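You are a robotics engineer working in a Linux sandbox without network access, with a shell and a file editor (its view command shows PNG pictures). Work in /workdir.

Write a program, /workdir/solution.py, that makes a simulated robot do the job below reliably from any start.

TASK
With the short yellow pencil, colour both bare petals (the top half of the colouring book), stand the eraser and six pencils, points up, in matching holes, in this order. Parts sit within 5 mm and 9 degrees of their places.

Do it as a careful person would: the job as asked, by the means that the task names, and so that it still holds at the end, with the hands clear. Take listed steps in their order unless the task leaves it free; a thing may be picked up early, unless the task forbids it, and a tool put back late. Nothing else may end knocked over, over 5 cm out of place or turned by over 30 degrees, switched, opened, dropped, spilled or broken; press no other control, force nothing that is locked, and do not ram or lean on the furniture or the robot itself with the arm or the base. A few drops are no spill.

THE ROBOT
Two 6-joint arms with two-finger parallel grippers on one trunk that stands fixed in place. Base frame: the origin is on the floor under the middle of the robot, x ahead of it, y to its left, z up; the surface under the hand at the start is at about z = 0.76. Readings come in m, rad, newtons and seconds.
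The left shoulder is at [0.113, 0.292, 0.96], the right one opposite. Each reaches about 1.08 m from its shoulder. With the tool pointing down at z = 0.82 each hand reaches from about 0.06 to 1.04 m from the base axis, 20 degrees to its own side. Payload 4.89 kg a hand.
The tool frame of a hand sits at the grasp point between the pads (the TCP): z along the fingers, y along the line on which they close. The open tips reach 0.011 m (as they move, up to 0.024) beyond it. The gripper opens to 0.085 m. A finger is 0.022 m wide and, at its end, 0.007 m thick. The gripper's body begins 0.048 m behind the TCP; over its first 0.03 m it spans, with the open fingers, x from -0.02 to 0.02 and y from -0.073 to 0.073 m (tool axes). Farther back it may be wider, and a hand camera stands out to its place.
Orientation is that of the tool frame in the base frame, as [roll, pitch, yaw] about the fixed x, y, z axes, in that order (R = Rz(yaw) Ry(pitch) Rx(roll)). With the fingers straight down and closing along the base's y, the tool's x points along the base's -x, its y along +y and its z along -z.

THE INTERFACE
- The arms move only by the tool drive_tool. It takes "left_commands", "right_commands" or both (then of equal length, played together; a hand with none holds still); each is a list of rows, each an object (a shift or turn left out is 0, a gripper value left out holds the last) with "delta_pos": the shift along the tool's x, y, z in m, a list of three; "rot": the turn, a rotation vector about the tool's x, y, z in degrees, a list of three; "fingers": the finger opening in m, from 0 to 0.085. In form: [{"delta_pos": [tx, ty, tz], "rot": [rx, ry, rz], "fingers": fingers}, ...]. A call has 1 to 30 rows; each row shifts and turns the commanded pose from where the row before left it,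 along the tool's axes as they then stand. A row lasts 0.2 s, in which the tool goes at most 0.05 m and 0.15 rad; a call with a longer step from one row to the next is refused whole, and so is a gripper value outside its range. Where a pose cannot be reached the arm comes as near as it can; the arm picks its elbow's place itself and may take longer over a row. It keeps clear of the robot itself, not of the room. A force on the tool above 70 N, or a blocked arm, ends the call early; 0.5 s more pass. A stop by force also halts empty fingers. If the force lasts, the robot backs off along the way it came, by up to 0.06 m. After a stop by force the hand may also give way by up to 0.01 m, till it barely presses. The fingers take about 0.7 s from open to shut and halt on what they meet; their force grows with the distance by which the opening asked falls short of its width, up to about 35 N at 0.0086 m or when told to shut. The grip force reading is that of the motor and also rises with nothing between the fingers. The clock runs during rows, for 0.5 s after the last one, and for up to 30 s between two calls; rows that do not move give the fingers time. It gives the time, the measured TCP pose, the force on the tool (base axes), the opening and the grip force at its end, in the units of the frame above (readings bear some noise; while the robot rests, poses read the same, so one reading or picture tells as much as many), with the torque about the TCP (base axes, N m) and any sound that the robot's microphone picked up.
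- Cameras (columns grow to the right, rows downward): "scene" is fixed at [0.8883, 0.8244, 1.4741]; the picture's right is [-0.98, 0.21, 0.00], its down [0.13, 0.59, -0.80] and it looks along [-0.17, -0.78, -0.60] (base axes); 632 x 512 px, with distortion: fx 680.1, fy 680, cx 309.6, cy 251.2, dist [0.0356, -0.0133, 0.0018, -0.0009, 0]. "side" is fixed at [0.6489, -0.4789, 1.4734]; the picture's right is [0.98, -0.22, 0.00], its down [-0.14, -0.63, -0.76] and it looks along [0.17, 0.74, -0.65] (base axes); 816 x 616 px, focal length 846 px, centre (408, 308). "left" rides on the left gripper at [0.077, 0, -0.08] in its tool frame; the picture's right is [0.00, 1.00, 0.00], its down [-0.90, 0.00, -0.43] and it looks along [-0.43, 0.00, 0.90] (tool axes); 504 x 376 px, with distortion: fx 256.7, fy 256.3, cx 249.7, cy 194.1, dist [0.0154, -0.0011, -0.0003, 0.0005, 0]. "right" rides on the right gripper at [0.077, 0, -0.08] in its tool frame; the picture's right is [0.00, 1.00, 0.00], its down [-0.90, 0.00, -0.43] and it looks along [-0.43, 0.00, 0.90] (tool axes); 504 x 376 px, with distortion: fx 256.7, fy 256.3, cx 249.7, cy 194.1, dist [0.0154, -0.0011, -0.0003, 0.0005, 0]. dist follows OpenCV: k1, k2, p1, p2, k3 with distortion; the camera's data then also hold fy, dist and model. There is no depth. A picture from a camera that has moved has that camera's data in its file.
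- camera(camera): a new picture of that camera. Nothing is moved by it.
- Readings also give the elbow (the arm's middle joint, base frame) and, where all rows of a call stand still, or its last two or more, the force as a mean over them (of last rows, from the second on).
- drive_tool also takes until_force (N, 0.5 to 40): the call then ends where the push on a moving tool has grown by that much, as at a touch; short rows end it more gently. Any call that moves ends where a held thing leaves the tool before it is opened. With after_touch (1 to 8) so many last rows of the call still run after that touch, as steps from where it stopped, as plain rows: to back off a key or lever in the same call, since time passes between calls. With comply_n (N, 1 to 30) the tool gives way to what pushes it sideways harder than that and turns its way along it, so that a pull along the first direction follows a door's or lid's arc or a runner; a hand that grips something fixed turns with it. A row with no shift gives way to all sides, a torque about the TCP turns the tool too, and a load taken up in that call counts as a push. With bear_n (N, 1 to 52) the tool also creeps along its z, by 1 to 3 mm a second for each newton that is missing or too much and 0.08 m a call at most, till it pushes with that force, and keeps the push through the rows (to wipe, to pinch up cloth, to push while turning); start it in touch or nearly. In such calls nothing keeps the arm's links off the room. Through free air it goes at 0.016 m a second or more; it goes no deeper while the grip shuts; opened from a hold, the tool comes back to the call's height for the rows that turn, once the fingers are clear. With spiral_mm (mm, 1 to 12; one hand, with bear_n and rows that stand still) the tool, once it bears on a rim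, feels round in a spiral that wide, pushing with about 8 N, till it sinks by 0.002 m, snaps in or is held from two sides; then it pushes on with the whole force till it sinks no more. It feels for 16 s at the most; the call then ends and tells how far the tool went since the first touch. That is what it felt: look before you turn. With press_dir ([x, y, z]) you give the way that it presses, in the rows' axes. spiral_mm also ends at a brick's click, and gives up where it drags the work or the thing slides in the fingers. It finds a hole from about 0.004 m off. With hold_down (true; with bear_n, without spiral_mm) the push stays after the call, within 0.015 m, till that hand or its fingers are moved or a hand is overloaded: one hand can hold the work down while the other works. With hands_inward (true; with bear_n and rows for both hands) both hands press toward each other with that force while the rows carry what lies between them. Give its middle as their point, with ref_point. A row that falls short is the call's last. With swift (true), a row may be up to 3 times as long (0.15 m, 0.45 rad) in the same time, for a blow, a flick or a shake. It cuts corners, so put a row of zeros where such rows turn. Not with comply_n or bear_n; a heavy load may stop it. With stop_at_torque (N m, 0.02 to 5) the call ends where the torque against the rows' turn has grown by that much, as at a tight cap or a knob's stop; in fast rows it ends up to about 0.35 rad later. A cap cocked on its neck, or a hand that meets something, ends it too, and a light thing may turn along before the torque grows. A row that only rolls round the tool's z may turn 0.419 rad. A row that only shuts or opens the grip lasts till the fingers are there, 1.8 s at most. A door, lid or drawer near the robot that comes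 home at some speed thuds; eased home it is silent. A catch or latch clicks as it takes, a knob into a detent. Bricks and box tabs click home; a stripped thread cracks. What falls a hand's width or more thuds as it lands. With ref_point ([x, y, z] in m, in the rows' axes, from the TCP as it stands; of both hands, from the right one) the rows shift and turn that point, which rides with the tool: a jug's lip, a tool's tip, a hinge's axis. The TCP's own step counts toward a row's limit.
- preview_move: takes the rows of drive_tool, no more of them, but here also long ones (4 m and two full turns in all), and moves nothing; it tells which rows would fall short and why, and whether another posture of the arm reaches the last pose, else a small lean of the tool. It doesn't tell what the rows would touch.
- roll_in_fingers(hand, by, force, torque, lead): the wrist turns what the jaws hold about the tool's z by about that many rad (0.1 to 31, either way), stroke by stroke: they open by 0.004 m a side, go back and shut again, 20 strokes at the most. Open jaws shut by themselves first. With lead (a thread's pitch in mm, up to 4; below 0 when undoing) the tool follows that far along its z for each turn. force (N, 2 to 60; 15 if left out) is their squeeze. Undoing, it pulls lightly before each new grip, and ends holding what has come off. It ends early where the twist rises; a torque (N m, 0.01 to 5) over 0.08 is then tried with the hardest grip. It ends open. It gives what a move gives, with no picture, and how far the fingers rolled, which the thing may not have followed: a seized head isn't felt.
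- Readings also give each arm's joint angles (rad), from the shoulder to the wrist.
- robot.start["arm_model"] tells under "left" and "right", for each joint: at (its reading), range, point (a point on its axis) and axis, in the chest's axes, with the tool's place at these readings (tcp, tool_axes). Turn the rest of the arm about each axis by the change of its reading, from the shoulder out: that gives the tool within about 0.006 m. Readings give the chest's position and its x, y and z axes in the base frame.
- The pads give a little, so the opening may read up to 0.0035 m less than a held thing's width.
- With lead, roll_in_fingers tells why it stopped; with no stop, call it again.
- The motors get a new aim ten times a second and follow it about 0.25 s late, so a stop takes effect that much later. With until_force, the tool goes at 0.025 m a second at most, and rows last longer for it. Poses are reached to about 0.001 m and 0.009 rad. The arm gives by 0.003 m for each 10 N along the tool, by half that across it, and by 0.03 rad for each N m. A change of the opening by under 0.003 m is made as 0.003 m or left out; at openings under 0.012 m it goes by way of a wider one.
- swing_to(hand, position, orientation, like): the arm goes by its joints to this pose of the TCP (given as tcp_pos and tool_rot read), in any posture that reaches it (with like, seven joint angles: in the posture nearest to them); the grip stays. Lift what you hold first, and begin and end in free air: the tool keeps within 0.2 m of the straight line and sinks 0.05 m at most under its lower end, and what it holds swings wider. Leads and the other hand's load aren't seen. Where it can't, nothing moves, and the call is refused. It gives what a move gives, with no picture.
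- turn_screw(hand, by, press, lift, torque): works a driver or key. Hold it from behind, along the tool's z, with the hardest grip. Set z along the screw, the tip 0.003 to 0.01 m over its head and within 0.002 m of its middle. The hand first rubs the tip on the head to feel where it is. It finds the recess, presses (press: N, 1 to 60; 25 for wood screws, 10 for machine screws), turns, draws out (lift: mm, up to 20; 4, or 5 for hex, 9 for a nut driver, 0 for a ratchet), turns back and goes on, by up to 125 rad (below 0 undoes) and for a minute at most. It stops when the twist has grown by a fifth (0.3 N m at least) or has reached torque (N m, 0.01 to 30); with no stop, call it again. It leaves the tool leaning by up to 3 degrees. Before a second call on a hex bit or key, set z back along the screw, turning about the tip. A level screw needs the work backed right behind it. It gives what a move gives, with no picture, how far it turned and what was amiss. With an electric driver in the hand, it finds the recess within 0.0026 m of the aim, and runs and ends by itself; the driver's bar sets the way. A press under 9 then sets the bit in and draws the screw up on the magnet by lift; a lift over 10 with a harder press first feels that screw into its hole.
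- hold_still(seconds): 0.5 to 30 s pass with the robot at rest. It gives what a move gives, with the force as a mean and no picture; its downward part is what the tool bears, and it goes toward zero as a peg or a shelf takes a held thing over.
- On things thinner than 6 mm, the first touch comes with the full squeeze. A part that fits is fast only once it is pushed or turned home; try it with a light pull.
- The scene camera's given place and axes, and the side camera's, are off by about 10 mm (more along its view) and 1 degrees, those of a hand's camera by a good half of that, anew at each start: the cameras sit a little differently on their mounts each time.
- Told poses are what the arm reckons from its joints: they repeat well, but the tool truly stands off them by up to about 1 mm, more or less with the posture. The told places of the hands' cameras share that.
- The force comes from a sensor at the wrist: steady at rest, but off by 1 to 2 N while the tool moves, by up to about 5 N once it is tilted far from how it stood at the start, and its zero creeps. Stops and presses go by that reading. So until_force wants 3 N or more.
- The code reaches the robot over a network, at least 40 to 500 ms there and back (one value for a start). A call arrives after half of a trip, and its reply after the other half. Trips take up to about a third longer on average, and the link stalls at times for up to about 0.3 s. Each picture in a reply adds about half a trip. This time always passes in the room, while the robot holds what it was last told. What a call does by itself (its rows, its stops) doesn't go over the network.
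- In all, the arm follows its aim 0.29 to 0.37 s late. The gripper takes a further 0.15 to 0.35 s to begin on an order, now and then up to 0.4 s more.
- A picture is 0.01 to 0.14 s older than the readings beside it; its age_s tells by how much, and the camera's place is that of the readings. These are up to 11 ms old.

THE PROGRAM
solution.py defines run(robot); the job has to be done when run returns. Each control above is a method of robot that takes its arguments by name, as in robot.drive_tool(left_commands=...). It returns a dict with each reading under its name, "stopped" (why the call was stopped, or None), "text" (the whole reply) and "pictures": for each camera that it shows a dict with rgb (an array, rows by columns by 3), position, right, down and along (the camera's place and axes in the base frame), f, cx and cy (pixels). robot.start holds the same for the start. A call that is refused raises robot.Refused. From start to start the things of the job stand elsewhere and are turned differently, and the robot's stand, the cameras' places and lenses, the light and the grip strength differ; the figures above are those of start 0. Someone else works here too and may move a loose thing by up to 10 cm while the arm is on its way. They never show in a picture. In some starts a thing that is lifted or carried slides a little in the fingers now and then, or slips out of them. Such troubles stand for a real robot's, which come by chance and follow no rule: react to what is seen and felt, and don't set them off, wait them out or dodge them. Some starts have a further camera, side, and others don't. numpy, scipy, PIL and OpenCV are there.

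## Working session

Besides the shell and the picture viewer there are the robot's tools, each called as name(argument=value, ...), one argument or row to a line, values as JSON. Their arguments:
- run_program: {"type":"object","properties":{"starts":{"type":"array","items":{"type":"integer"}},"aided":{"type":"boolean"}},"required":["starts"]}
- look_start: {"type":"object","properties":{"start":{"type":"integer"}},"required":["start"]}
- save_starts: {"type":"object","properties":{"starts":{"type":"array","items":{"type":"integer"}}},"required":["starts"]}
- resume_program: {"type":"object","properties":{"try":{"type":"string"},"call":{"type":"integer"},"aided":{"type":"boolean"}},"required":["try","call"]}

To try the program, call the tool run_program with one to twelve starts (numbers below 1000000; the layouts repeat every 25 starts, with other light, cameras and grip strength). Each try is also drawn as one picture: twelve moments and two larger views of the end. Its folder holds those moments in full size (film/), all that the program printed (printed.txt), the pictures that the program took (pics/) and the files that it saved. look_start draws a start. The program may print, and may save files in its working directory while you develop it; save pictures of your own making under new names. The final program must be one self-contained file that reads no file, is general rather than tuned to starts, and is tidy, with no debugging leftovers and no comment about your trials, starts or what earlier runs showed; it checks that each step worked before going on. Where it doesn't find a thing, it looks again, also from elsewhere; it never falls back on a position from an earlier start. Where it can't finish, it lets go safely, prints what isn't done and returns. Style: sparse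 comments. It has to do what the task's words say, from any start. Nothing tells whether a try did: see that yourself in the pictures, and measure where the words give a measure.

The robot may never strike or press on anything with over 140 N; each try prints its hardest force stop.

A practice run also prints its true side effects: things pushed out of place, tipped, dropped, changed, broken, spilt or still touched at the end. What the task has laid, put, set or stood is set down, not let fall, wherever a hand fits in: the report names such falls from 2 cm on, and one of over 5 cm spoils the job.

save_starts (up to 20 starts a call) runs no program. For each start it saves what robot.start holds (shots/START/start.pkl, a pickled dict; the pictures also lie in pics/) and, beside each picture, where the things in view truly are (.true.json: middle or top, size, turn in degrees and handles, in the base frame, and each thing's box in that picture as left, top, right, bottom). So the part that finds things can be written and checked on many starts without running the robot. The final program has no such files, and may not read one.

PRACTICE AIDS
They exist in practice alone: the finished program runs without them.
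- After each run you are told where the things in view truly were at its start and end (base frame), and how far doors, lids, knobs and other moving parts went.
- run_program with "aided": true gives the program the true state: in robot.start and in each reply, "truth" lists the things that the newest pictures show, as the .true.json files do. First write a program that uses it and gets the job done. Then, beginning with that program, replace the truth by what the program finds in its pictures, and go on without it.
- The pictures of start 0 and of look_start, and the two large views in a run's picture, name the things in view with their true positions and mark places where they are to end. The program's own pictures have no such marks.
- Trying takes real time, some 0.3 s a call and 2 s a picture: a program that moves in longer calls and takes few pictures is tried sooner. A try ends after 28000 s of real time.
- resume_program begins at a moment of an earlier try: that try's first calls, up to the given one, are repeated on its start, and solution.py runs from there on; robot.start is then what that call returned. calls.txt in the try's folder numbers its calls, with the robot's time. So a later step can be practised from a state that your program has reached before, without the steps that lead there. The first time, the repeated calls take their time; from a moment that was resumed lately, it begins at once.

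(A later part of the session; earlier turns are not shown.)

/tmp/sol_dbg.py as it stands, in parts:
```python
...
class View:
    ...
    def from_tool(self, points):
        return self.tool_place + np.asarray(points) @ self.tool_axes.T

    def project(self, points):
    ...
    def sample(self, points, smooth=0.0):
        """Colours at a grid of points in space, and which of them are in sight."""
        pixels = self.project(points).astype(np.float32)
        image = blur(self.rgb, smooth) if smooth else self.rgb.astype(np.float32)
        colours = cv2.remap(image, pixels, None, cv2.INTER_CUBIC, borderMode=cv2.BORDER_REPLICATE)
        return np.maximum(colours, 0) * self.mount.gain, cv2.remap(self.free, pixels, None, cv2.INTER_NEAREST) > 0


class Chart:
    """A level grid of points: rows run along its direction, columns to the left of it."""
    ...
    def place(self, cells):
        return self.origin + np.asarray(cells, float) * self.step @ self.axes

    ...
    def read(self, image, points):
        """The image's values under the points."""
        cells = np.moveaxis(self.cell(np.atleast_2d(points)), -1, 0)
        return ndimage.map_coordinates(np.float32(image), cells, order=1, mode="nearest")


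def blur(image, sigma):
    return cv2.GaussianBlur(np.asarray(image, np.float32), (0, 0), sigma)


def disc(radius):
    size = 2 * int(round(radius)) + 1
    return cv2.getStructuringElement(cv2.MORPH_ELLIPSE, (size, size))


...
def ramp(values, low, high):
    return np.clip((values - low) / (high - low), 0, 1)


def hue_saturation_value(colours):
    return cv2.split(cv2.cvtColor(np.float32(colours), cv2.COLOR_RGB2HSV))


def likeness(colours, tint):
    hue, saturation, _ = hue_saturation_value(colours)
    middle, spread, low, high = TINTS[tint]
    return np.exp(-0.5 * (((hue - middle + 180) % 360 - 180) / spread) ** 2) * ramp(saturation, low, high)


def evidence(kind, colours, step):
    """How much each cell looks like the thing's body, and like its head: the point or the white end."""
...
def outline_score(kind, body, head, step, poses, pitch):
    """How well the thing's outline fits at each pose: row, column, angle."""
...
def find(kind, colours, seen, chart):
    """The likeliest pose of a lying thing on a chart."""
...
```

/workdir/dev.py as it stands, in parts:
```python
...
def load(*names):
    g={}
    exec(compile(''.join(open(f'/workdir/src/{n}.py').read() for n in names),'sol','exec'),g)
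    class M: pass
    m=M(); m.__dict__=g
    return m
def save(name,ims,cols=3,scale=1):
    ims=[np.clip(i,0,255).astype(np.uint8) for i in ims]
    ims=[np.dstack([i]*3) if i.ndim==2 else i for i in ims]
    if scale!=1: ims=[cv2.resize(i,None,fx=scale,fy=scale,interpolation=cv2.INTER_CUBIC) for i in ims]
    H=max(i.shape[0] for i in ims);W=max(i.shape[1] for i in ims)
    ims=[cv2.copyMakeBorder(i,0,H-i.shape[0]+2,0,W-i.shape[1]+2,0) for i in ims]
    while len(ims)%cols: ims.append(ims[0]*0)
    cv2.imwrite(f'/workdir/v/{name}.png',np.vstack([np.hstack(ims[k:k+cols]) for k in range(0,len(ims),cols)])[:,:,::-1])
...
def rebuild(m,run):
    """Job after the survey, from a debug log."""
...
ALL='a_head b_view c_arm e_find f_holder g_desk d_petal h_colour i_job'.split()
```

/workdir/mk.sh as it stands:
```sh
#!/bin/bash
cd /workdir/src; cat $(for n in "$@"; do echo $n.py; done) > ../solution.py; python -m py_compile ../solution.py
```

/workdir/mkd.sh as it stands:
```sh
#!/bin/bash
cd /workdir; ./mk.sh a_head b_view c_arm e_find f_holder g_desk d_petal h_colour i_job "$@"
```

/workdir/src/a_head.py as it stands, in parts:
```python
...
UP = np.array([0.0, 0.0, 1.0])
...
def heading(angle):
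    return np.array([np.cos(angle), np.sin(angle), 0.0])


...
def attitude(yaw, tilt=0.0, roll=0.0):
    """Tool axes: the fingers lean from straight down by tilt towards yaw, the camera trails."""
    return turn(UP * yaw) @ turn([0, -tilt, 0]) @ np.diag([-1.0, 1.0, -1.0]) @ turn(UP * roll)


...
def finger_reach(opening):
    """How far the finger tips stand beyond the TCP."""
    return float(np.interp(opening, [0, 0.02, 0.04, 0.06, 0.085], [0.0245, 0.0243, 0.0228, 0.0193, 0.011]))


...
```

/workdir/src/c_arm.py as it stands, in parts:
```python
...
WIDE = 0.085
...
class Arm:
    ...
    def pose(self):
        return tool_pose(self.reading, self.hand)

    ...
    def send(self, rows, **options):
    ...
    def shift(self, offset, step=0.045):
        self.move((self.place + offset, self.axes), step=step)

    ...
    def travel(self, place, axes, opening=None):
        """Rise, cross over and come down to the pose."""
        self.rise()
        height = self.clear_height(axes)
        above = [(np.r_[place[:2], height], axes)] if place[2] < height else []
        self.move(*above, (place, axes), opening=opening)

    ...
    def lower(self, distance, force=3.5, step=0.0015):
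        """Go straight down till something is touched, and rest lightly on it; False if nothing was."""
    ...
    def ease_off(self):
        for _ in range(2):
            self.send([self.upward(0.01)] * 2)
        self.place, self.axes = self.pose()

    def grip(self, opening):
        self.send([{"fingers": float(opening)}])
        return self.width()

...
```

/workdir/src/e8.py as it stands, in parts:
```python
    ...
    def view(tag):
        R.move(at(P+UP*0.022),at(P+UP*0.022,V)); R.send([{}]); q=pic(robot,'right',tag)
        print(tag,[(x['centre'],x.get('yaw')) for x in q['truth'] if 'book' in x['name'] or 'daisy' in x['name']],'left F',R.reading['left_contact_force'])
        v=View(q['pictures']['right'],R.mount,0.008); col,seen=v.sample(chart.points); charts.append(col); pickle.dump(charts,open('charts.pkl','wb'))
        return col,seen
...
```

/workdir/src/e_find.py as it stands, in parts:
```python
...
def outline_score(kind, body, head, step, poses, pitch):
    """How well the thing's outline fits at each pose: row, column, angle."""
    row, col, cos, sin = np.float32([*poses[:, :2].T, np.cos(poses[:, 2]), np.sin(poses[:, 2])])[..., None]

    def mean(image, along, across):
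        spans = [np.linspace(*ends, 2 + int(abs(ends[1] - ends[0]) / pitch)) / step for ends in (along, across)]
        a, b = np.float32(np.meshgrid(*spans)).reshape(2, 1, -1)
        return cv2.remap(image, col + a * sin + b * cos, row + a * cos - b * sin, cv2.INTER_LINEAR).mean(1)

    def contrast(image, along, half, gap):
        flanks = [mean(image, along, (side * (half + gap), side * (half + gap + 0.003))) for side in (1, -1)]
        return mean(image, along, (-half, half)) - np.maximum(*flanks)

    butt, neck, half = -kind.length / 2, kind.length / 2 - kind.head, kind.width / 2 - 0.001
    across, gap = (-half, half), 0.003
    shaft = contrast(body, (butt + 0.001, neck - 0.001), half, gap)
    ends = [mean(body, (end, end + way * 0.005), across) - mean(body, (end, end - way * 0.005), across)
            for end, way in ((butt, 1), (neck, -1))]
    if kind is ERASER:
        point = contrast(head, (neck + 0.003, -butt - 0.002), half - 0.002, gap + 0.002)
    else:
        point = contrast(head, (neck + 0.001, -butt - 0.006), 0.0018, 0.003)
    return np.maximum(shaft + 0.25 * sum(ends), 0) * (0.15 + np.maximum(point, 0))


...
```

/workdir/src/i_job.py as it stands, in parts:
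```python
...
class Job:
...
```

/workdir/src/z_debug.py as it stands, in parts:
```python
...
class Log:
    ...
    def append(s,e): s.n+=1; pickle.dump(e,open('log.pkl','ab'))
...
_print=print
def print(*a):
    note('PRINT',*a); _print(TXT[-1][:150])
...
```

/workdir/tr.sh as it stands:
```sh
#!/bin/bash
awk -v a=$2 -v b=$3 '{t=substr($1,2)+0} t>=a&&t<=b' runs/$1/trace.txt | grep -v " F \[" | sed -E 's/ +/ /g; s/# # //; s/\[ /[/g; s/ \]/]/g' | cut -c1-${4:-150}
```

View /workdir/v/a.png

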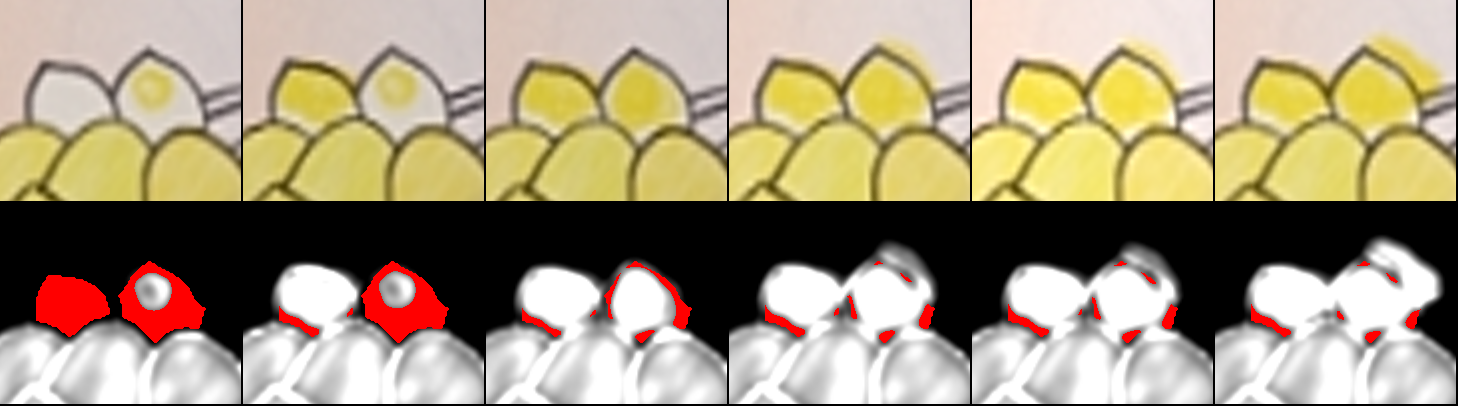

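```bash
cd /workdir && cat > t19.py <<'EOF'
from dev import *
m=load(*ALL); job=rebuild(m,'023_start61'); L=job.log
ks=[k for k,e in enumerate(L) if e[0]=='view' and e[6] and e[2].startswith('upend')]
print([(k,L[k][6][0],round(L[k][7])) for k in ks]); ims=[]
for k in [ks[1],ks[2],ks[4],ks[8],ks[9],ks[-2]]:
    v=job.view(k); im=v.rgb.copy(); _,b,a=L[k][6]
    im=cv2.resize(im,None,fx=3,fy=3,interpolation=cv2.INTER_CUBIC)
    for t in (0,0.02,0.04):
        p=v.project(v.from_tool(b+a*t))*3+1; cv2.circle(im,tuple(np.int32(p)),2,(0,255,0),-1)
    ims.append(im[130*3:330*3,215*3:285*3])
save('a',ims,6)
EOF
python t19.py; ./tr.sh 023_start61 2112 2150 130 | grep -E "silh|PRINT|grip" | cut -c1-110; ./tr.sh 023_start61 2480 2732 200 | grep -E "orange|PROBE" | grep -v "0.0200 ->" | sed -E 's/lower left (0.[0-9]+) -> (True|False) at .* (F\[[^]]*\]).*PROBE/\1 \2/' | cut -c1-100 | grep -v "spot\|choose\|best" | tail -32;  ./tr.sh 023_start56 275 380 130 | grep -E "spot|best|PRINT|True at" | awk '!/spot/||++n%2' | cut -c1-100
```

```text
[(251, 'sleeve', 1842), (258, 'orange', 1940), (260, 'orange', 1969), (262, 'orange', 1998), (264, 'orange', 2026), (266, 'orange', 2055), (268, 'orange', 2084), (270, 'orange', 2113), (273, 'grey', 2169), (278, 'blue', 2250), (283, 'green', 2343), (288, 'red', 2438), (293, 'yellow', 2533), (299, 'orange', 2615), (304, 'orange', 2687)]
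t2113 silhouette orange [0.5079 0.0014 0.8003] [-0.0035 -0.0031 1.] 0.0070 -> (1.1681,0.0068) 
t2113 PRINT stow: the orange pencil has shifted in the fingers
t2123 grip left 0.0160 -> 0.0164 at [0.5208 -0.0159 0.785] F[0.2 0.5 0.1] w0.0164
t2140 grip left 0 -> 0.0080 at [0.6589 0.218 0.7843] F[0.8 0.2 0.2] w0.0080
t2150 grip left 0.0160 -> 0.0164 at [0.4283 0.1451 0.7843] F[0.8 0.1 0.7] w0.0164
t2551 0.0450 True [0.4 -0.8 -0.5]
t2560 0.0450 True [-0.2 -0.1 -21.2]
t2570 > pick left orange .
t2597 > upend orange -0.9096
t2597 > pick left orange . 0.8500
t2615 silhouette orange [0.5396 -0.0146 0.8007] [0.0052 -0.0002 1.] 0.0070 -> (1.1518,-0.0008) 
t2625 > insert orange
t2629 silhouette orange [0.8606 0.0971 0.8315] [0.0018 0.0001 1.] 0.0070 -> (0.7303,0.0000) 
t2634 0.0450 True [-1. -0.9 -6.3]
t2641 PRINT stow: the orange pencil did not go into its hole
t2651 > upend orange -0.9096
t2651 > pick left orange . 0.8500
t2666 PRINT stow: the orange pencil slipped from the fingers
t2669 > upend orange -0.9096
t2669 > pick left orange . 0.8500
t2687 silhouette orange [0.5403 -0.0147 0.8006] [0.0018 -0.0004 1.] 0.0070 -> (1.2087,-0.0008) 
t2697 > insert orange
t2702 silhouette orange [0.8605 0.098 0.8331] [-0.0011 -0.0023 1.] 0.0070 -> (0.8431,-0.0012) 
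t2706 0.0450 True [-0.7 0.3 1.2]
t2712 0.0450 True [0.6 -0.7 0.]
t2720 0.0180 True [-0.5 -1.2 -23.]
t2722 silhouette orange [0.8616 0.0985 0.7978] [0. 0. 1.] -> (0.9739,0.0032) 
t2726 silhouette orange [0.8624 0.1007 0.7978] [0. 0. 1.] -> (1.2021,0.0088) 
t277 best_grasp left sleeve -> G(0.000,0,0) 
t277 best_grasp left sleeve -> G(0.000,0,0) 
t284 spot sleeve -> True ([0.834 -0.0321 0.766],-1.3534,1.3915)
t294 lower left 0.0400 -> True at [0.8329 -0.0325 0.7934] F[0.3 -0.2 1.1] w0.0363
t294 PRINT stow: no room beside the eraser
t296 best_grasp left sleeve -> G(-0.010,0,0) 
t296 best_grasp left sleeve -> G(-0.010,0,0) 
t298 spot sleeve -> True ([0.8591 -0.0629 0.766],-1.3534,0.6977)
t298 best_grasp left sleeve -> G(0.000,0,20) 
t299 spot sleeve -> True ([0.8623 -0.0466 0.766],1.1079,0.5912)
t307 lower left 0.0400 -> True at [0.8573 -0.0663 0.8123] F[-1.5 -0.4 1.2] w0.0360
t307 PRINT stow: no room beside the eraser
t308 best_grasp left sleeve -> G(-0.010,0,20) 
t308 best_grasp left sleeve -> G(-0.010,0,20) 
t309 spot sleeve -> True ([0.8626 -0.0465 0.766],1.0932,0.5822)
t317 lower left 0.0400 -> True at [0.8562 -0.0563 0.8106] F[-1.1 -0.1 1.4] w0.0363
t317 PRINT stow: no room beside the eraser
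t318 best_grasp left sleeve -> G(0.010,0,20) 
t318 best_grasp left sleeve -> G(0.010,0,20) 
t320 spot sleeve -> True ([0.8626 -0.0458 0.766],1.0942,0.5822)
t327 lower left 0.0400 -> True at [0.8595 -0.0753 0.815] F[-1.1 -0.3 1.8] w0.0357
t327 PRINT stow: no room beside the eraser
t328 best_grasp left sleeve -> G(-0.020,0,20) 
t328 best_grasp left sleeve -> G(-0.020,0,20) 
t330 spot sleeve -> True ([0.8624 -0.0467 0.766],1.0999,0.5669)
t330 best_grasp left sleeve -> None 
t330 PRINT stow: no way to take the eraser
t330 best_grasp left sleeve -> None 
t330 best_grasp right sleeve -> G(0.000,0,35) 
t338 spot sleeve -> True ([0.8612 -0.0434 0.766],1.0969,0.4367)
t346 lower right 0.0400 -> True at [0.8579 -0.0459 0.8126] F[-0.4 -0.5 -0.5] w0.0363
t346 PRINT stow: no room beside the eraser
t347 best_grasp left sleeve -> None 
t347 best_grasp right sleeve -> G(-0.010,0,35) 
t349 spot sleeve -> True ([0.8591 -0.0592 0.766],-1.3891,0.4881)
t358 lower right 0.0400 -> True at [0.8543 -0.0555 0.7912] F[0.5 -0.5 0.1] w0.0360
t358 PRINT stow: no room beside the eraser
t360 best_grasp left sleeve -> None 
t360 best_grasp right sleeve -> G(-0.020,0,35) 
t362 spot sleeve -> True ([0.8583 -0.0595 0.766],-1.4041,0.4962)
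t362 best_grasp right sleeve -> G(0.000,180,0) 
t364 spot sleeve -> True ([0.8571 -0.0605 0.766],-1.4321,0.5879)
t374 lower right 0.0400 -> True at [0.8559 -0.0609 0.7922] F[0.3 -0.5 0.6] w0.0363
t374 PRINT stow: no room beside the eraser
t376 best_grasp left orange -> G(0.000,180,0) 
t376 best_grasp left orange -> G(0.000,180,0) 
```

View /workdir/v/a.png

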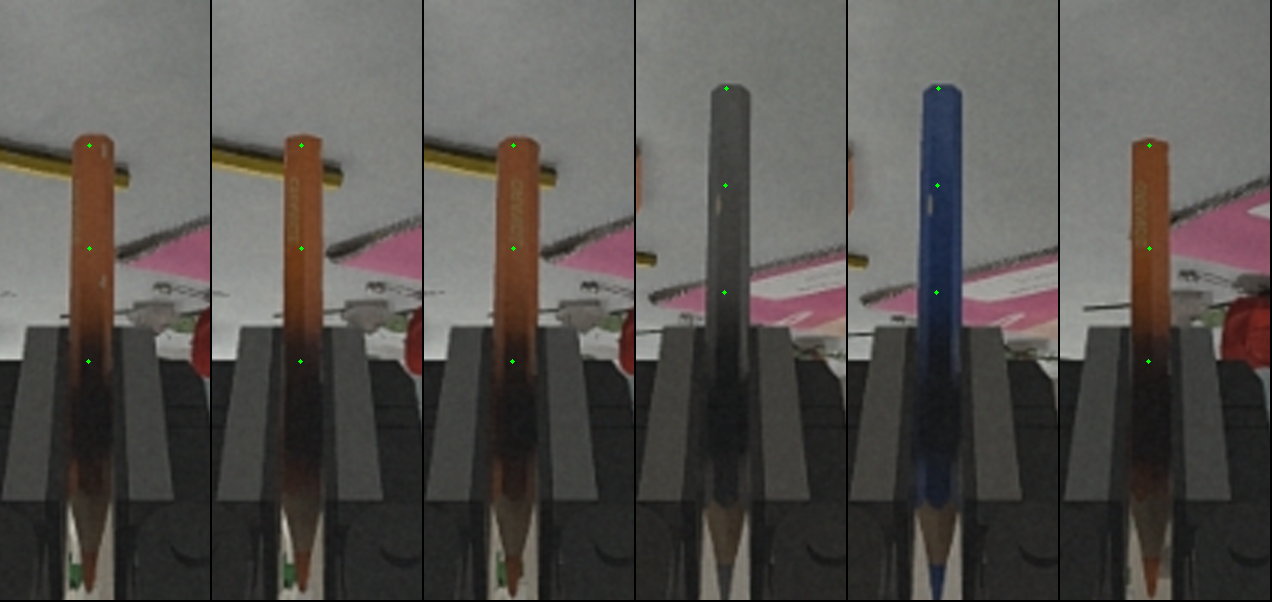

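```bash
cd /workdir && cat > t20.py <<'EOF'
from dev import *
m=load(*ALL); job=rebuild(m,'023_start56'); L=job.log
ks=[k for k,e in enumerate(L) if e[0]=='view' and 'sleeve' in e[2]]
print([(k,round(L[k][7])) for k in ks]); ims=[];ev=[]
ch=m.Chart([0.859,-0.065,0.766],(0.14,0.14),0.00055)
for k in [ks[1],ks[2],ks[6],ks[7],ks[9]]:
    v=job.view(k); c,s=v.sample(ch.points); ims.append(c*(0.4+0.6*s[...,None])); b,h=m.evidence(m.ERASER,c,ch.step); ev.append(np.dstack([h,h*0,b])*255*s[...,None])
    print(v.pose()[0],m.find(m.ERASER,c,s,ch))
save('a',ims+ev,5)
EOF
python t20.py; grep -E " (29[5-9])\." runs/023_start56/calls.txt
```

```text
[(47, 284), (48, 298), (49, 299), (50, 309), (51, 320), (52, 330), (53, 338), (54, 349), (55, 362), (56, 364), (90, 911), (91, 919), (92, 931)]
[0.8124 0.056  0.9747] Sighting(place=array([ 0.8593, -0.063 ,  0.766 ]), yaw=np.float64(-1.3533568165555767), score=0.7084047794342041)
[0.8431 0.0344 0.943 ] Sighting(place=array([ 0.8584, -0.0634,  0.766 ]), yaw=np.float64(-1.4540765716752375), score=0.6918302774429321)
[ 0.8098 -0.1411  0.9204] Sighting(place=array([ 0.8589, -0.0598,  0.766 ]), yaw=np.float64(-1.3953568165555765), score=0.5090042948722839)
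[ 0.8023 -0.1467  0.9211] Sighting(place=array([ 0.861 , -0.0428,  0.766 ]), yaw=np.float64(1.1529173063162572), score=0.4247751533985138)
[ 0.8653 -0.1318  0.977 ] Sighting(place=array([ 0.8571, -0.0608,  0.766 ]), yaw=np.float64(-1.4323568165555765), score=0.5771939158439636)
163 295.8 s drive_tool
164 297.5 s drive_tool
165 297.6 s camera
166 299.2 s drive_tool
167 299.2 s camera
```

View /workdir/v/a.png

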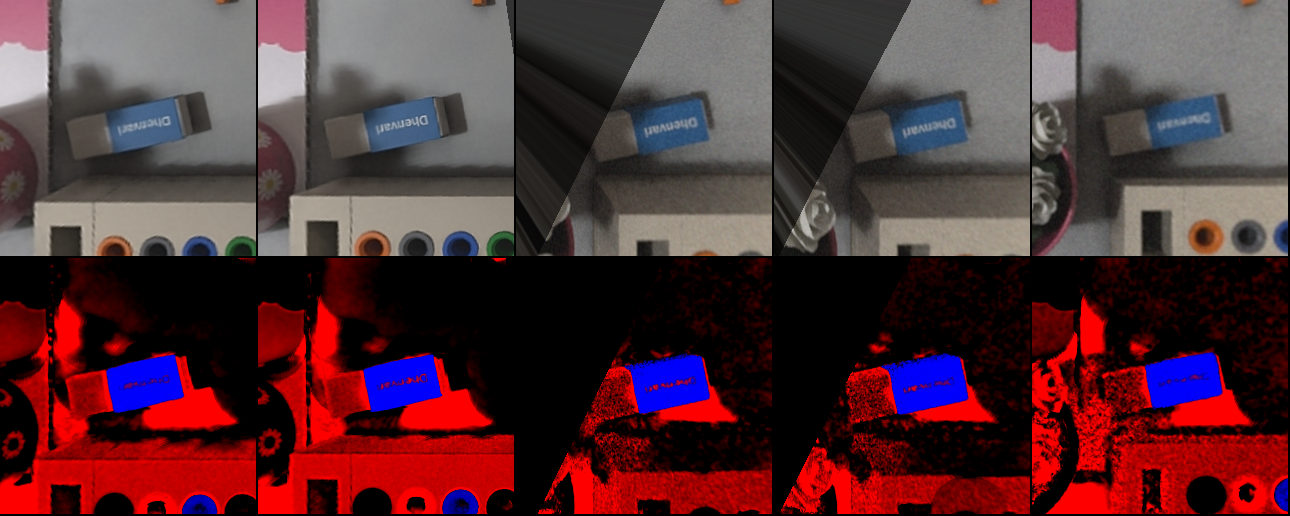

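```bash
cd /workdir && cat > src/z_resume.py <<'EOF'
def run(robot):
    st = pickle.load(open('/workdir/runs/023_start56/end.pkl','rb'))['start']
    class R:
        start = st; Refused = robot.Refused; drive_tool = staticmethod(robot.drive_tool); camera = staticmethod(robot.camera)
    job = JOB[0] = Job(R)
    for a in job.arms: a.reading = robot.start; a.place, a.axes = a.pose()
    arm=job.left
    def truth(name):
        for t in robot.camera(camera='left')['truth']:
            if name in t['name'] and 'stand' not in t['name']: return np.array(t['centre']),t['yaw'],t['tilt']
    for name,p,yaw,tilt,way,force in (('eraser',[0.858,-0.057,0.772],0.0,0.3,np.pi,4),('red pencil',[0.801,0.049,0.767],-np.pi/2,0.0,-np.pi/2,4),('blue pencil',[0.7,0.063,0.767],-0.64,0.3,np.pi-0.64,4),('orange pencil',[0.753,-0.017,0.767],-np.pi/2,0.3,np.pi/2,3),('grey pencil',[0.592,-0.056,0.767],-1.3,0.0,np.pi-1.3,3)):
        axes=attitude(yaw,tilt); place=np.array(p)-axes@[0.008*(tilt>0),0,finger_reach(0)]
        arm.travel(place+UP*0.1,axes,WIDE); a=truth(name)
        arm.grip(0); arm.shift(-UP*0.085); t=arm.lower(0.03); z=arm.place[2]-place[2]
        row={'delta_pos':(axes.T@heading(way)*0.004).tolist()}
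        s=arm.send([{}]*3+[row]*9,bear_n=force,press_dir=(axes.T@-UP).tolist()); f=arm.force(); z2=arm.pose()[0][2]-place[2]
        arm.ease_off(); arm.shift(UP*0.08); arm.grip(WIDE); b=truth(name)
        _print(name,t,round(z,4),round(z2,4),s,f,a,b,np.linalg.norm(a[0]-b[0]))
EOF
./mkd.sh z_debug z_resume
```

```text
(no output)
```

resume_program(
  try="023_start56",
  call=163,
  aided=true,
)

```text
start 56: the program ran to its end; ended at 385 s after 55 calls; force stops 0; side effects: none; picture: runs/024_start56/film.png
truly, at the start (base frame, m): short yellow pencil middle [0.682, -0.059, 0.763], turned 137.0 degrees; top half of the colouring book middle [0.796, -0.231, 0.764], turned to -0.0 degrees (shut 0.0, open 178.0); white eraser middle [0.835, -0.032, 0.766], turned -75.0 degrees; short red pencil middle [0.801, 0.049, 0.763], turned 179.0 degrees; short green pencil middle [0.587, -0.145, 0.763], turned -115.0 degrees; short blue pencil middle [0.7, 0.063, 0.763], turned 143.0 degrees; short grey pencil middle [0.592, -0.056, 0.763], turned 150.0 degrees; worn orange pencil middle [0.753, -0.017, 0.763], turned -177.0 degrees; rubber stamp middle [0.71, 0.39, 0.798], turned -82.0 degrees; pencil tin lid middle [0.723, 0.19, 0.778], turned to -0.0 degrees (shut 0.0, open 112.0); blue pencil tin middle [0.725, 0.19, 0.768], turned -90.0 degrees; pearl hair pin middle [0.782, -0.361, 0.763], turned -90.0 degrees; red fabric rose middle [0.832, -0.389, 0.783], turned -90.0 degrees; colouring book middle [0.794, -0.214, 0.761], turned -90.0 degrees; sharpener switch middle [0.742, -0.572, 0.87], slid to 0.0 (shut 0.0, open 0.016); white fabric blossom middle [0.792, -0.431, 0.769], turned -90.0 degrees
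truly, at the end (base frame, m): short yellow pencil middle [0.571, -0.288, 0.763], turned 178.0 degrees; top half of the colouring book middle [0.797, -0.231, 0.764], turned to -0.0 degrees (shut 0.0, open 178.0); white eraser middle [0.86, -0.065, 0.766], turned -78.0 degrees; short red pencil middle [0.802, 0.016, 0.763], turned 172.0 degrees; short green pencil middle [0.587, -0.145, 0.763], turned -115.0 degrees; short blue pencil middle [0.674, 0.083, 0.763], turned 143.0 degrees; short grey pencil middle [0.583, -0.021, 0.763], turned 150.0 degrees; worn orange pencil middle [0.753, -0.018, 0.763], turned -177.0 degrees; pencil tin lid middle [0.723, 0.19, 0.778], turned to -0.0 degrees (shut 0.0, open 112.0); blue pencil tin middle [0.725, 0.19, 0.768], turned -90.0 degrees; colouring book middle [0.795, -0.214, 0.761], turned -90.0 degrees; sharpener switch middle [0.742, -0.572, 0.87], slid to 0.0 (shut 0.0, open 0.016); electric pencil sharpener middle [0.715, -0.58, 0.812], turned -90.0 degrees; shavings drawer middle [0.697, -0.58, 0.784], slid to 0.0 (shut 0.0, open 0.042); white rose arrangement middle [0.878, -0.152, 0.807], turned -90.0 degrees; pink daisy tin middle [0.887, -0.152, 0.792], turned -90.0 degrees
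truly, parts that move: top half of the colouring book turns from 0 (shut) to 178 (open) degrees: -0 at the start, -0 to -0 on the way, -0 at the end; pencil tin lid turns from 0 (shut) to 112 (open) degrees: -0 at the start, -0 to -0 on the way, -0 at the end; sharpener switch slides from 0 (shut) to 16 (open) mm: 0 at the start, 0 to 0 on the way, 0 at the end; shavings drawer slides from 0 (shut) to 42 (open) mm: 0 at the start, 0 to 0 on the way, 0 at the end; ink pad lid turns from 0 (shut) to 112 (open) degrees: -0 at the start, -0 to -0 on the way, -0 at the end
eraser True -0.0011 -0.0079  [ 1.6 -0.5 -0.2] (array([ 0.86 , -0.065,  0.766]), -78.0, 0) (array([ 0.86 , -0.065,  0.766]), -78.0, 0) 0.0
red pencil True -0.0019 -0.0019  [0.4 1.7 3.3] (array([0.801, 0.049, 0.763]), 179.0, 0) (array([0.801, 0.014, 0.763]), 179.0, 0) 0.035
blue pencil True -0.0009 -0.0011  [ 1.5 -1.4  4.2] (array([0.7  , 0.063, 0.763]), 143.0, 0) (array([0.674, 0.083, 0.763]), 143.0, 0) 0.03280243893371338
orange pencil True -0.0012 -0.0061  [-0.8 -0.6  0.7] (array([ 0.753, -0.017,  0.763]), -177.0, 0) (array([ 0.753, -0.018,  0.763]), -177.0, 0) 0.0009999999999999974
grey pencil True -0.0017 -0.0016  [ 0.  -1.3  4.7] (array([ 0.592, -0.056,  0.763]), 150.0, 0) (array([ 0.583, -0.021,  0.763]), 150.0, 0) 0.03613862199918531
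```

```bash
cd /workdir && python - <<'EOF'
s=open('src/z_resume.py').read()
i=s.index("in (('eraser'"); j=s.index(":\n        axes=attitude")
s=s[:i]+"in (('eraser',[0.858,-0.057,0.772],0.0,0.0,np.pi,3),('eraser',[0.835,-0.057,0.772],0.0,0.0,np.pi-0.8,6))"+s[j:]
open('src/z_resume.py','w').write(s)
EOF
./mkd.sh z_debug z_resume
```

```text
(no output)
```

resume_program(
  try="023_start56",
  call=163,
  aided=true,
)

```text
start 56: the program crashed; ended at 296 s after 0 calls; force stops 0; side effects: none; picture: runs/025_start56/film.png
truly, at the start (base frame, m): short yellow pencil middle [0.682, -0.059, 0.763], turned 137.0 degrees; top half of the colouring book middle [0.796, -0.231, 0.764], turned to -0.0 degrees (shut 0.0, open 178.0); white eraser middle [0.835, -0.032, 0.766], turned -75.0 degrees; short red pencil middle [0.801, 0.049, 0.763], turned 179.0 degrees; short green pencil middle [0.587, -0.145, 0.763], turned -115.0 degrees; short blue pencil middle [0.7, 0.063, 0.763], turned 143.0 degrees; short grey pencil middle [0.592, -0.056, 0.763], turned 150.0 degrees; worn orange pencil middle [0.753, -0.017, 0.763], turned -177.0 degrees; rubber stamp middle [0.71, 0.39, 0.798], turned -82.0 degrees; pencil tin lid middle [0.723, 0.19, 0.778], turned to -0.0 degrees (shut 0.0, open 112.0); blue pencil tin middle [0.725, 0.19, 0.768], turned -90.0 degrees; pearl hair pin middle [0.782, -0.361, 0.763], turned -90.0 degrees; red fabric rose middle [0.832, -0.389, 0.783], turned -90.0 degrees; colouring book middle [0.794, -0.214, 0.761], turned -90.0 degrees; sharpener switch middle [0.742, -0.572, 0.87], slid to 0.0 (shut 0.0, open 0.016); white fabric blossom middle [0.792, -0.431, 0.769], turned -90.0 degrees
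truly, at the end (base frame, m): short yellow pencil middle [0.571, -0.288, 0.763], turned 178.0 degrees; top half of the colouring book middle [0.797, -0.231, 0.764], turned to -0.0 degrees (shut 0.0, open 178.0); white eraser middle [0.86, -0.065, 0.766], turned -78.0 degrees; short red pencil middle [0.801, 0.049, 0.763], turned 179.0 degrees; short green pencil middle [0.587, -0.145, 0.763], turned -115.0 degrees; short blue pencil middle [0.7, 0.063, 0.763], turned 143.0 degrees; short grey pencil middle [0.592, -0.056, 0.763], turned 150.0 degrees; worn orange pencil middle [0.753, -0.017, 0.763], turned -177.0 degrees; pencil stand middle [0.912, -0.017, 0.779], turned -90.0 degrees; white rose arrangement middle [0.878, -0.152, 0.807], turned -90.0 degrees; pink daisy tin middle [0.887, -0.152, 0.792], turned -90.0 degrees; pencil shaving middle [0.895, 0.106, 0.767], turned -90.0 degrees; white dish middle [0.89, 0.12, 0.774], turned -90.0 degrees; pink tin lid middle [1.0, -0.015, 0.764], turned -90.0 degrees; pencil shaving middle [0.904, 0.124, 0.767], turned -20.0 degrees; pencil shaving middle [0.885, 0.134, 0.767], turned 50.0 degrees
truly, parts that move: top half of the colouring book turns from 0 (shut) to 178 (open) degrees: -0 at the start, -0 to -0 on the way, -0 at the end; pencil tin lid turns from 0 (shut) to 112 (open) degrees: -0 at the start, -0 to -0 on the way, -0 at the end; sharpener switch slides from 0 (shut) to 16 (open) mm: 0 at the start, 0 to 0 on the way, 0 at the end
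Traceback (most recent call last):
  File "solution.py", line 1633, in run
    arm.travel(place+UP*0.1,axes,WIDE); a=truth(name)
    ~~~~~~~~~~^^^^^^^^^^^^^^^^^^^^^^^^
  File "solution.py", line 421, in travel
    self.move(*above, (place, axes), opening=opening)
    ~~~~~~~~~^^^^^^^^^^^^^^^^^^^^^^^^^^^^^^^^^^^^^^^^
  File "solution.py", line 401, in move
    poses += self.way(poses[-1], (np.asarray(place, float), axes), step)
             ~~~~~~~~^^^^^^^^^^^^^^^^^^^^^^^^^^^^^^^^^^^^^^^^^^^^^^^^^^^
  File "solution.py", line 358, in way
    raise Trouble("out of reach")
<run_path>.Trouble: out of reach
```

```bash
cd /workdir && sed -i "s/    arm=job.left/    job.left.park(); arm=job.right/; s/camera='left'/camera='right'/" src/z_resume.py && ./mkd.sh z_debug z_resume
```

```text
(no output)
```

resume_program(
  try="023_start56",
  call=163,
  aided=true,
)

```text
start 56: the program ran to its end; ended at 335 s after 23 calls; force stops 0; side effects: none; picture: runs/026_start56/film.png
truly, at the start (base frame, m): short yellow pencil middle [0.682, -0.059, 0.763], turned 137.0 degrees; top half of the colouring book middle [0.796, -0.231, 0.764], turned to -0.0 degrees (shut 0.0, open 178.0); white eraser middle [0.835, -0.032, 0.766], turned -75.0 degrees; short red pencil middle [0.801, 0.049, 0.763], turned 179.0 degrees; short green pencil middle [0.587, -0.145, 0.763], turned -115.0 degrees; short blue pencil middle [0.7, 0.063, 0.763], turned 143.0 degrees; short grey pencil middle [0.592, -0.056, 0.763], turned 150.0 degrees; worn orange pencil middle [0.753, -0.017, 0.763], turned -177.0 degrees; rubber stamp middle [0.71, 0.39, 0.798], turned -82.0 degrees; pencil tin lid middle [0.723, 0.19, 0.778], turned to -0.0 degrees (shut 0.0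, open 112.0); blue pencil tin middle [0.725, 0.19, 0.768], turned -90.0 degrees; pearl hair pin middle [0.782, -0.361, 0.763], turned -90.0 degrees; red fabric rose middle [0.832, -0.389, 0.783], turned -90.0 degrees; colouring book middle [0.794, -0.214, 0.761], turned -90.0 degrees; sharpener switch middle [0.742, -0.572, 0.87], slid to 0.0 (shut 0.0, open 0.016); white fabric blossom middle [0.792, -0.431, 0.769], turned -90.0 degrees
truly, at the end (base frame, m): short yellow pencil middle [0.571, -0.288, 0.763], turned 178.0 degrees; top half of the colouring book middle [0.797, -0.231, 0.764], turned to -0.0 degrees (shut 0.0, open 178.0); white eraser middle [0.859, -0.065, 0.766], turned -78.0 degrees; short red pencil middle [0.801, 0.049, 0.763], turned 179.0 degrees; short green pencil middle [0.587, -0.145, 0.763], turned -115.0 degrees; short blue pencil middle [0.7, 0.063, 0.763], turned 143.0 degrees; worn orange pencil middle [0.753, -0.017, 0.763], turned -177.0 degrees; pencil stand middle [0.912, -0.017, 0.779], turned -90.0 degrees; white rose arrangement middle [0.878, -0.152, 0.807], turned -90.0 degrees; pink daisy tin middle [0.887, -0.152, 0.792], turned -90.0 degrees; pencil shaving middle [0.876, 0.115, 0.767], turned 120.0 degrees; pencil shaving middle [0.895, 0.106, 0.767], turned -90.0 degrees; white dish middle [0.89, 0.12, 0.774], turned -90.0 degrees; pencil shaving middle [0.885, 0.134, 0.767], turned 50.0 degrees; pencil shaving middle [0.904, 0.124, 0.767], turned -20.0 degrees; colouring book middle [0.795, -0.214, 0.761], turned -90.0 degrees
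truly, parts that move: top half of the colouring book turns from 0 (shut) to 178 (open) degrees: -0 at the start, -0 to -0 on the way, -0 at the end; pencil tin lid turns from 0 (shut) to 112 (open) degrees: -0 at the start, -0 to -0 on the way, -0 at the end; sharpener switch slides from 0 (shut) to 16 (open) mm: 0 at the start, 0 to 0 on the way, 0 at the end; shavings drawer slides from 0 (shut) to 42 (open) mm: 0 at the start, 0 to 0 on the way, 0 at the end
eraser True -0.0013 -0.0028  [1.  0.2 0.2] (array([ 0.86 , -0.065,  0.766]), -78.0, 0) (array([ 0.859, -0.065,  0.766]), -78.0, 0) 0.0010000000000000009
eraser True -0.0012 -0.013  [ 3.4 -3.3  5.2] (array([ 0.859, -0.065,  0.766]), -78.0, 0) (array([ 0.859, -0.065,  0.766]), -78.0, 0) 0.0
```

```bash
cd /workdir && cat > t21.py <<'EOF'
from dev import *
import pickle,os
m=load(*ALL)
if not os.path.exists('/tmp/er.pkl'):
    S=[]
    for run in sorted(glob.glob('runs/01[89]_*'))+['runs/023_start56']:
        run=run.split('/')[-1]
        try: job=rebuild(m,run)
        except Exception as e: print(run,e); continue
        L=job.log if hasattr(job,'log') else None; n=0
        for k,e in enumerate(L):
            if e[0]!='view' or not e[2].endswith('pick sleeve'): continue
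            if run=='023_start56':
                if k<48: continue
                c,y=[0.8595,-0.065,0.766],-78
            else:
                t=[t for t in e[5] if 'eraser' in t['name']]
                if not t or t[0]['centre'][2]>0.769: continue
                c,y=t[0]['centre'],t[0]['yaw']
            ch=m.Chart(c,(0.14,0.14),0.00055); col,s=job.view(k).sample(ch.points); S.append((run,k,col,s,np.radians(y)))
    pickle.dump(S,open('/tmp/er.pkl','wb'))
S=pickle.load(open('/tmp/er.pkl','rb')); step=0.00055; E=m.ERASER
def cues(c):
    _,sat,val=m.hue_saturation_value(c); value=np.log(m.blur(val,0.0007/step)+5); pale=m.ramp(sat,0.25,0.1)
    top=lambda x: cv2.morphologyEx(x,cv2.MORPH_TOPHAT,m.disc(0.018/step))
    warm=m.blur(np.log((c[...,0]+5)/(c[...,2]+5)),0.0012/step)
    a=m.ramp(top(value),0.02,0.2)*pale
    b=m.ramp(warm,0.0,0.12)*m.ramp(sat,0.4,0.25)
    b2=m.ramp(warm,0.02,0.1)*m.ramp(sat,0.4,0.25)
    return dict(old=a,warm=b,mean=(a+b)/2,mx=np.maximum(a,b),w2=b2,mix=0.35*a+0.65*b)
R={}
g=np.stack(np.meshgrid(np.linspace(-12,12,13),np.linspace(-6,6,7),np.linspace(-0.12,0.12,5)),-1).reshape(-1,3)
W=[]
for run,k,c,s,y in S:
    body=np.float32(m.likeness(c,'sleeve')*s); mid=(np.array(c.shape[:2])-1)/2; d=np.array([np.cos(y),np.sin(y)]); n=np.array([-d[1],d[0]])
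    p=np.int32(mid+d*0.021/step); q=np.int32(mid+n*0.03/step); w=m.blur(np.log((c[...,0]+5)/(c[...,2]+5)),4); W.append((w[tuple(p)],w[tuple(q)]))
    for name,h in cues(c).items():
        sc=[m.outline_score(E,body,np.float32(h*s),step,np.c_[mid+d*(g[:,:1]-f*0.02/step)+n*g[:,1:2],y+f*np.pi+g[:,2]],0.0012).max() for f in (0,1)]
        R.setdefault(name,[]).append(sc)
print(len(S)); print(np.round(np.percentile(W,[0,10,50,90,100],axis=0).T,2))
for name,v in R.items():
    v=np.array(v); r=v[:,0]/v[:,1]; print(name,'score',np.sort(v[:,0])[:5].round(2),'ratio',np.sort(r)[:10].round(2),np.median(r).round(2))
EOF
python t21.py
```

```text
46
[[ 0.03  0.04  0.06  0.19  0.21]
 [-0.03 -0.01  0.02  0.16  0.18]]
old score [0.2  0.35 0.4  0.43 0.45] ratio [1.15 2.12 2.17 2.46 2.56 2.65 2.88 2.89 3.1  3.2 ] 6.33
warm score [0.17 0.19 0.19 0.19 0.19] ratio [0.25 0.28 0.39 0.39 0.39 0.41 0.41 0.63 0.82 0.84] 1.3
mean score [0.17 0.29 0.33 0.38 0.4 ] ratio [1.01 1.52 1.7  1.8  1.85 1.89 2.12 2.15 2.24 2.27] 3.3
mx score [0.17 0.23 0.28 0.29 0.29] ratio [0.84 1.04 1.1  1.22 1.33 1.49 1.55 1.66 1.72 1.72] 2.82
w2 score [0.17 0.17 0.19 0.19 0.19] ratio [0.17 0.19 0.19 0.2  0.2  0.22 0.24 0.55 0.56 0.67] 1.24
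mix score [0.17 0.28 0.32 0.34 0.35] ratio [0.78 0.94 0.95 1.09 1.09 1.09 1.09 1.12 1.35 1.47] 2.44
```

```bash
cd /workdir && cat > t22.py <<'EOF'
from dev import *
import pickle
S=pickle.load(open('/tmp/er.pkl','rb'))
src=''.join(open(f'/workdir/src/{n}.py').read() for n in ALL)
old="np.maximum(shaft + 0.25 * sum(ends), 0) * (0.15 + np.maximum(point, 0))"
for name,new in dict(old=old,floor="np.maximum(shaft + 0.25 * sum(ends), 0) * (0.15 + np.maximum(point, 0)) ** 0.4",f2="np.maximum(shaft + 0.25 * sum(ends), 0) * (0.7 + 0.3*np.maximum(point, 0))").items():
    g={}; exec(src.replace(old,new),g); out=[]
    for run,k,c,s,y in S:
        ch=g['Chart']([0,0,0],(0.14,0.14),0.00055); f=g['find'](g['ERASER'],c,s,ch)
        out.append((f.place@g['heading'](y)*1000,f.place@g['heading'](y+np.pi/2)*1000,np.degrees(g['wrap'](f.yaw-y)),f.score))
    out=np.array(out); bad=abs(out[:,2])>15
    print(name,'bad',[S[i][:2] for i in np.flatnonzero(bad)]); print(np.percentile(out[~bad],[0,10,50,90,100],axis=0).T.round(1))
EOF
python t22.py
```

```text
old bad [('023_start56', 48), ('023_start56', 52), ('023_start56', 53), ('023_start56', 54), ('023_start56', 55), ('023_start56', 91), ('023_start56', 92)]
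[[-5.9 -3.2 -1.9  0.5  1.7]
 [-1.9 -0.9  0.   1.   1.6]
 [-7.1 -3.4  0.1  1.8  4.6]
 [ 0.6  0.7  1.4  1.5  1.5]]
floor bad [('023_start56', 54), ('023_start56', 55), ('023_start56', 91), ('023_start56', 92)]
[[-5.8 -3.5 -1.2  0.5  2.5]
 [-2.1 -0.8  0.   1.   1.7]
 [-7.4 -3.9  0.   1.7  4.6]
 [ 0.8  0.9  1.3  1.4  1.4]]
f2 bad [('023_start56', 92)]
[[-5.8 -4.5 -1.7  0.5  2.5]
 [-1.8 -0.7  0.   1.   1.7]
 [-4.4 -3.  -0.1  1.5  4.2]
 [ 0.8  0.9  1.3  1.3  1.3]]
```

```bash
cd /workdir && python - <<'EOF'
s=open('t22.py').read()
i=s.index('dict(old'); j=s.index('.items()')
F="np.maximum(shaft + 0.25 * sum(ends), 0)"
s=s[:i]+f'dict(p3="{F}**3/1.7*(0.15+np.maximum(point,0))",p2="{F}**2/1.3*(0.4+0.75*np.maximum(point,0))",p3b="{F}**3/1.7*(0.4+0.75*np.maximum(point,0))")'+s[j:]
open('t22.py','w').write(s)
EOF
python t22.py
```

```text
p3 bad [('023_start56', 91), ('023_start56', 92)]
[[-5.8 -4.  -1.3  0.5  2.5]
 [-2.1 -0.7  0.   1.   1.7]
 [-7.4 -3.7 -0.   1.3  4.6]
 [ 0.4  0.4  1.4  1.5  1.5]]
p2 bad [('023_start56', 92)]
[[-5.8 -4.5 -1.3  0.5  2.5]
 [-1.8 -0.7  0.   1.   1.7]
 [-5.8 -3.3 -0.1  1.5  4.5]
 [ 0.5  0.6  1.4  1.5  1.5]]
p3b bad [('023_start56', 92)]
[[-5.8 -4.5 -1.7  0.5  2.5]
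 [-1.8 -0.7  0.   1.   1.7]
 [-4.4 -3.  -0.1  1.4  4.3]
 [ 0.4  0.6  1.4  1.5  1.5]]
```

```bash
cd /workdir && (./tr.sh 023_start61 2548 2563 200; ./tr.sh 023_start61 2625 2642 200; ./tr.sh 023_start61 2704 2723 200) | grep -E "PROBE|STOP|grip" | sed -E 's/lower left (0.[0-9]+) -> (True|False) at .* (F\[[^]]*\]) (w[0-9.]+).*PROBE/\1 \2 \3 \4/' | cut -c1-110; cat probes.py; python probes.py 023 | sed -E 's/sil[-0-9.]+,//' | cut -c1-200 | awk 'NF>4 || /runs/ || /,-2[0-5]/'
```

```text
t2551 0.0450 True F[2. -0.3 2.5] w0.0068 [0.4 -0.8 -0.5]
t2554 0.0200 True F[1.4 0.4 1.7] w0.0068 [-0.3 -0.5 -1.]
t2560 0.0450 True F[0.6 -0.6 1.4] w0.0068 [-0.2 -0.1 -21.2]
t2625 grip left 0 -> 0.0080 at [0.5369 0.0025 0.8215] F[0.4 -0.4 2.3] w0.0080
t2634 0.0450 True F[1. -0.1 1.6] w0.0080 [-1. -0.9 -6.3]
t2639 0.0200 True F[1.2 -3.1 2.5] w0.0080 [-0.5 -1.4 -19.2]
t2706 0.0450 True F[1.4 0.2 2.5] w0.0080 [-0.7 0.3 1.2]
t2708 0.0200 True F[1.3 0.2 2.1] w0.0080 [-0.6 0.3 1.2]
t2712 0.0450 True F[1.2 -0.1 2.3] w0.0080 [0.6 -0.7 0.]
t2717 0.0200 False F[-1.5 -2.8 8.1] w0.0080 [-0.2 -1.5 -17.8]
t2720 0.0180 True F[0.9 -2.5 2.2] w0.0080 [-0.5 -1.2 -23.]
t2721 grip left 0.0120 -> 0.0112 at [0.8463 0.1072 0.8367] F[-1.5 -2.8 3.6] w0.0112
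import sys,glob,re
for f in sorted(glob.glob(f'runs/{sys.argv[1]}_*/trace.txt')):
    print(f); cur=None
    for l in open(f):
        if '> insert' in l: 
            if cur: print(cur)
            cur='  '+l.split()[0]+' '+l.split()[-1]+':'
        elif cur and 'PROBE' in l and 'lower' in l:
            v=[float(x) for x in l.split('PROBE [')[1].split(']')[0].split()]
            n=cur.count('(')
            if n<7 or v[2]<-4: cur+=' (%.1f,%.1f,%.1f)'%tuple(v)
            else: cur+='('
        elif cur and 'silhouette' in l and cur.endswith(':'):
            cur+=' sil'+l.split('->')[1].strip().replace('(','').replace(')','')
    print(cur)
runs/023_start53/trace.txt
  t625 grey: -0.0004 (0.8,0.4,-0.5) (0.7,0.6,-21.1) (0.6,0.5,-27.8)
  t808 green: 0.0000 (0.6,0.6,-0.3) (0.2,0.9,-21.2) (0.1,1.1,-27.8)
  t992 yellow: 0.0000 (0.1,0.6,-0.2) (-0.1,0.6,-20.8) (0.0,0.6,-27.9)
runs/023_start55/trace.txt
  t696 green: -0.0008 (0.5,-0.5,0.2) (1.0,-1.2,-20.9) (0.6,-1.0,-27.4)
  t779 red: -0.0008 (1.1,-0.9,1.1) (0.6,-0.8,-19.7) (0.7,-0.6,-27.1)
  t872 yellow: -0.0008 (1.0,-0.9,0.1) (0.6,-0.8,-20.6) (0.4,-0.7,-27.4)
runs/023_start56/trace.txt
  t442 orange: -0.0016 (-0.1,-1.3,0.3) (-0.1,-0.8,-20.7) (-0.2,-0.9,-27.5)
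  t526 grey: -0.0004 (-0.7,-1.2,-1.2) (-0.5,-0.9,-21.7) (-0.4,-0.7,-28.4)
  t685 green: 0.0000 (-0.6,-1.1,-1.4) (-0.4,-0.9,-22.4) (-0.3,-1.0,-28.6)
  t769 red: -0.0004 (-0.4,-0.7,-20.7) (0.0,-0.9,-28.2)
  t871 yellow: -0.0024 (-0.2,0.6,1.7) (0.0,0.3,1.7) (-0.3,-0.4,1.5) (-0.3,-0.4,1.5) (0.9,-0.6,0.4) (0.8,-0.5,-20.5) (0.7,-0.5,-27.3)
runs/023_start61/trace.txt
  t2180 grey: 0.0000 (-0.4,0.3,0.0) (-0.5,0.5,0.0) (0.1,-0.8,-1.2) (0.2,-0.1,-22.2) (0.1,-0.3,-28.9)
  t2260 blue: -0.0012 (-0.6,0.1,0.3) (-0.7,0.0,0.3) (0.4,0.3,0.4) (0.5,0.3,0.3) (-0.4,0.0,0.3) (-0.8,-0.1,0.3) (0.8,-1.0,-0.9) (0.6,-0.5,-21.7) (0.6,-0.4,-28.5)
  t2354 green: -0.0004 (-1.4,0.4,0.1) (-1.5,0.4,0.1) (-0.5,0.4,0.1) (-0.6,0.7,-0.0) (0.1,0.8,0.1) (-0.3,0.5,0.1) (0.5,-1.1,-0.7) (0.2,-0.7,-22.4) (0.2,-0.7,-28.6)
  t2449 red: -0.0028 (-0.8,0.9,0.2) (-1.1,1.1,0.2) (-0.2,0.4,0.0) (-0.6,0.6,0.1) (0.4,0.7,-0.1) (0.4,0.7,-0.0) (0.4,-0.8,-28.8)
  t2543 yellow: -0.0008 (0.4,-0.8,-0.5) (-0.3,-0.5,-1.0) (-0.2,-0.1,-21.2) (0.1,-0.4,-28.2)
  t2625 orange: 0.0000 (-1.0,-0.9,-6.3) (-0.5,-1.4,-19.2)
  t2697 orange: -0.0012 (-0.7,0.3,1.2) (-0.6,0.3,1.2) (0.6,-0.7,0.0) (-0.2,-1.5,-17.8) (-0.5,-1.2,-23.0)
runs/023_start64/trace.txt
  t472 grey: -0.0004 (0.4,-1.2,-0.4) (-0.2,-1.0,-21.2) (-0.2,-1.1,-27.8)
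  t786 yellow: 0.0000 (0.3,0.2,-0.6) (-0.1,0.4,-21.3) (0.4,0.3,-27.9)
runs/023_start67/trace.txt
runs/023_start68/trace.txt
runs/023_start69/trace.txt
  t529 orange: 0.0000 (0.8,0.3,0.5) (0.6,0.3,0.1) (0.5,-0.3,0.2) (0.2,-0.1,-21.2) (0.6,-0.3,-27.1)
  t617 grey: 0.0000 (1.0,-0.5,1.6) (0.6,-0.1,1.1) (0.2,-0.2,0.8) (0.5,0.3,-0.3) (0.3,-0.1,-27.1)
  t708 blue: 0.0000 (0.6,-0.7,0.9) (0.6,-0.7,-0.4) (0.9,-0.5,0.2) (0.9,-0.2,-20.9) (0.5,0.0,-26.9)
  t799 green: 0.0000 (0.2,0.6,0.7) (-0.3,0.4,0.2) (0.6,0.1,0.4) (0.2,0.2,-0.6) (0.9,-0.6,-0.1) (0.6,-0.3,-20.3) (0.3,-0.4,-26.8)
  t978 yellow: 0.0000 (-0.1,-0.3,0.6) (0.2,-0.2,-19.9) (-0.1,-0.4,-27.2)
```

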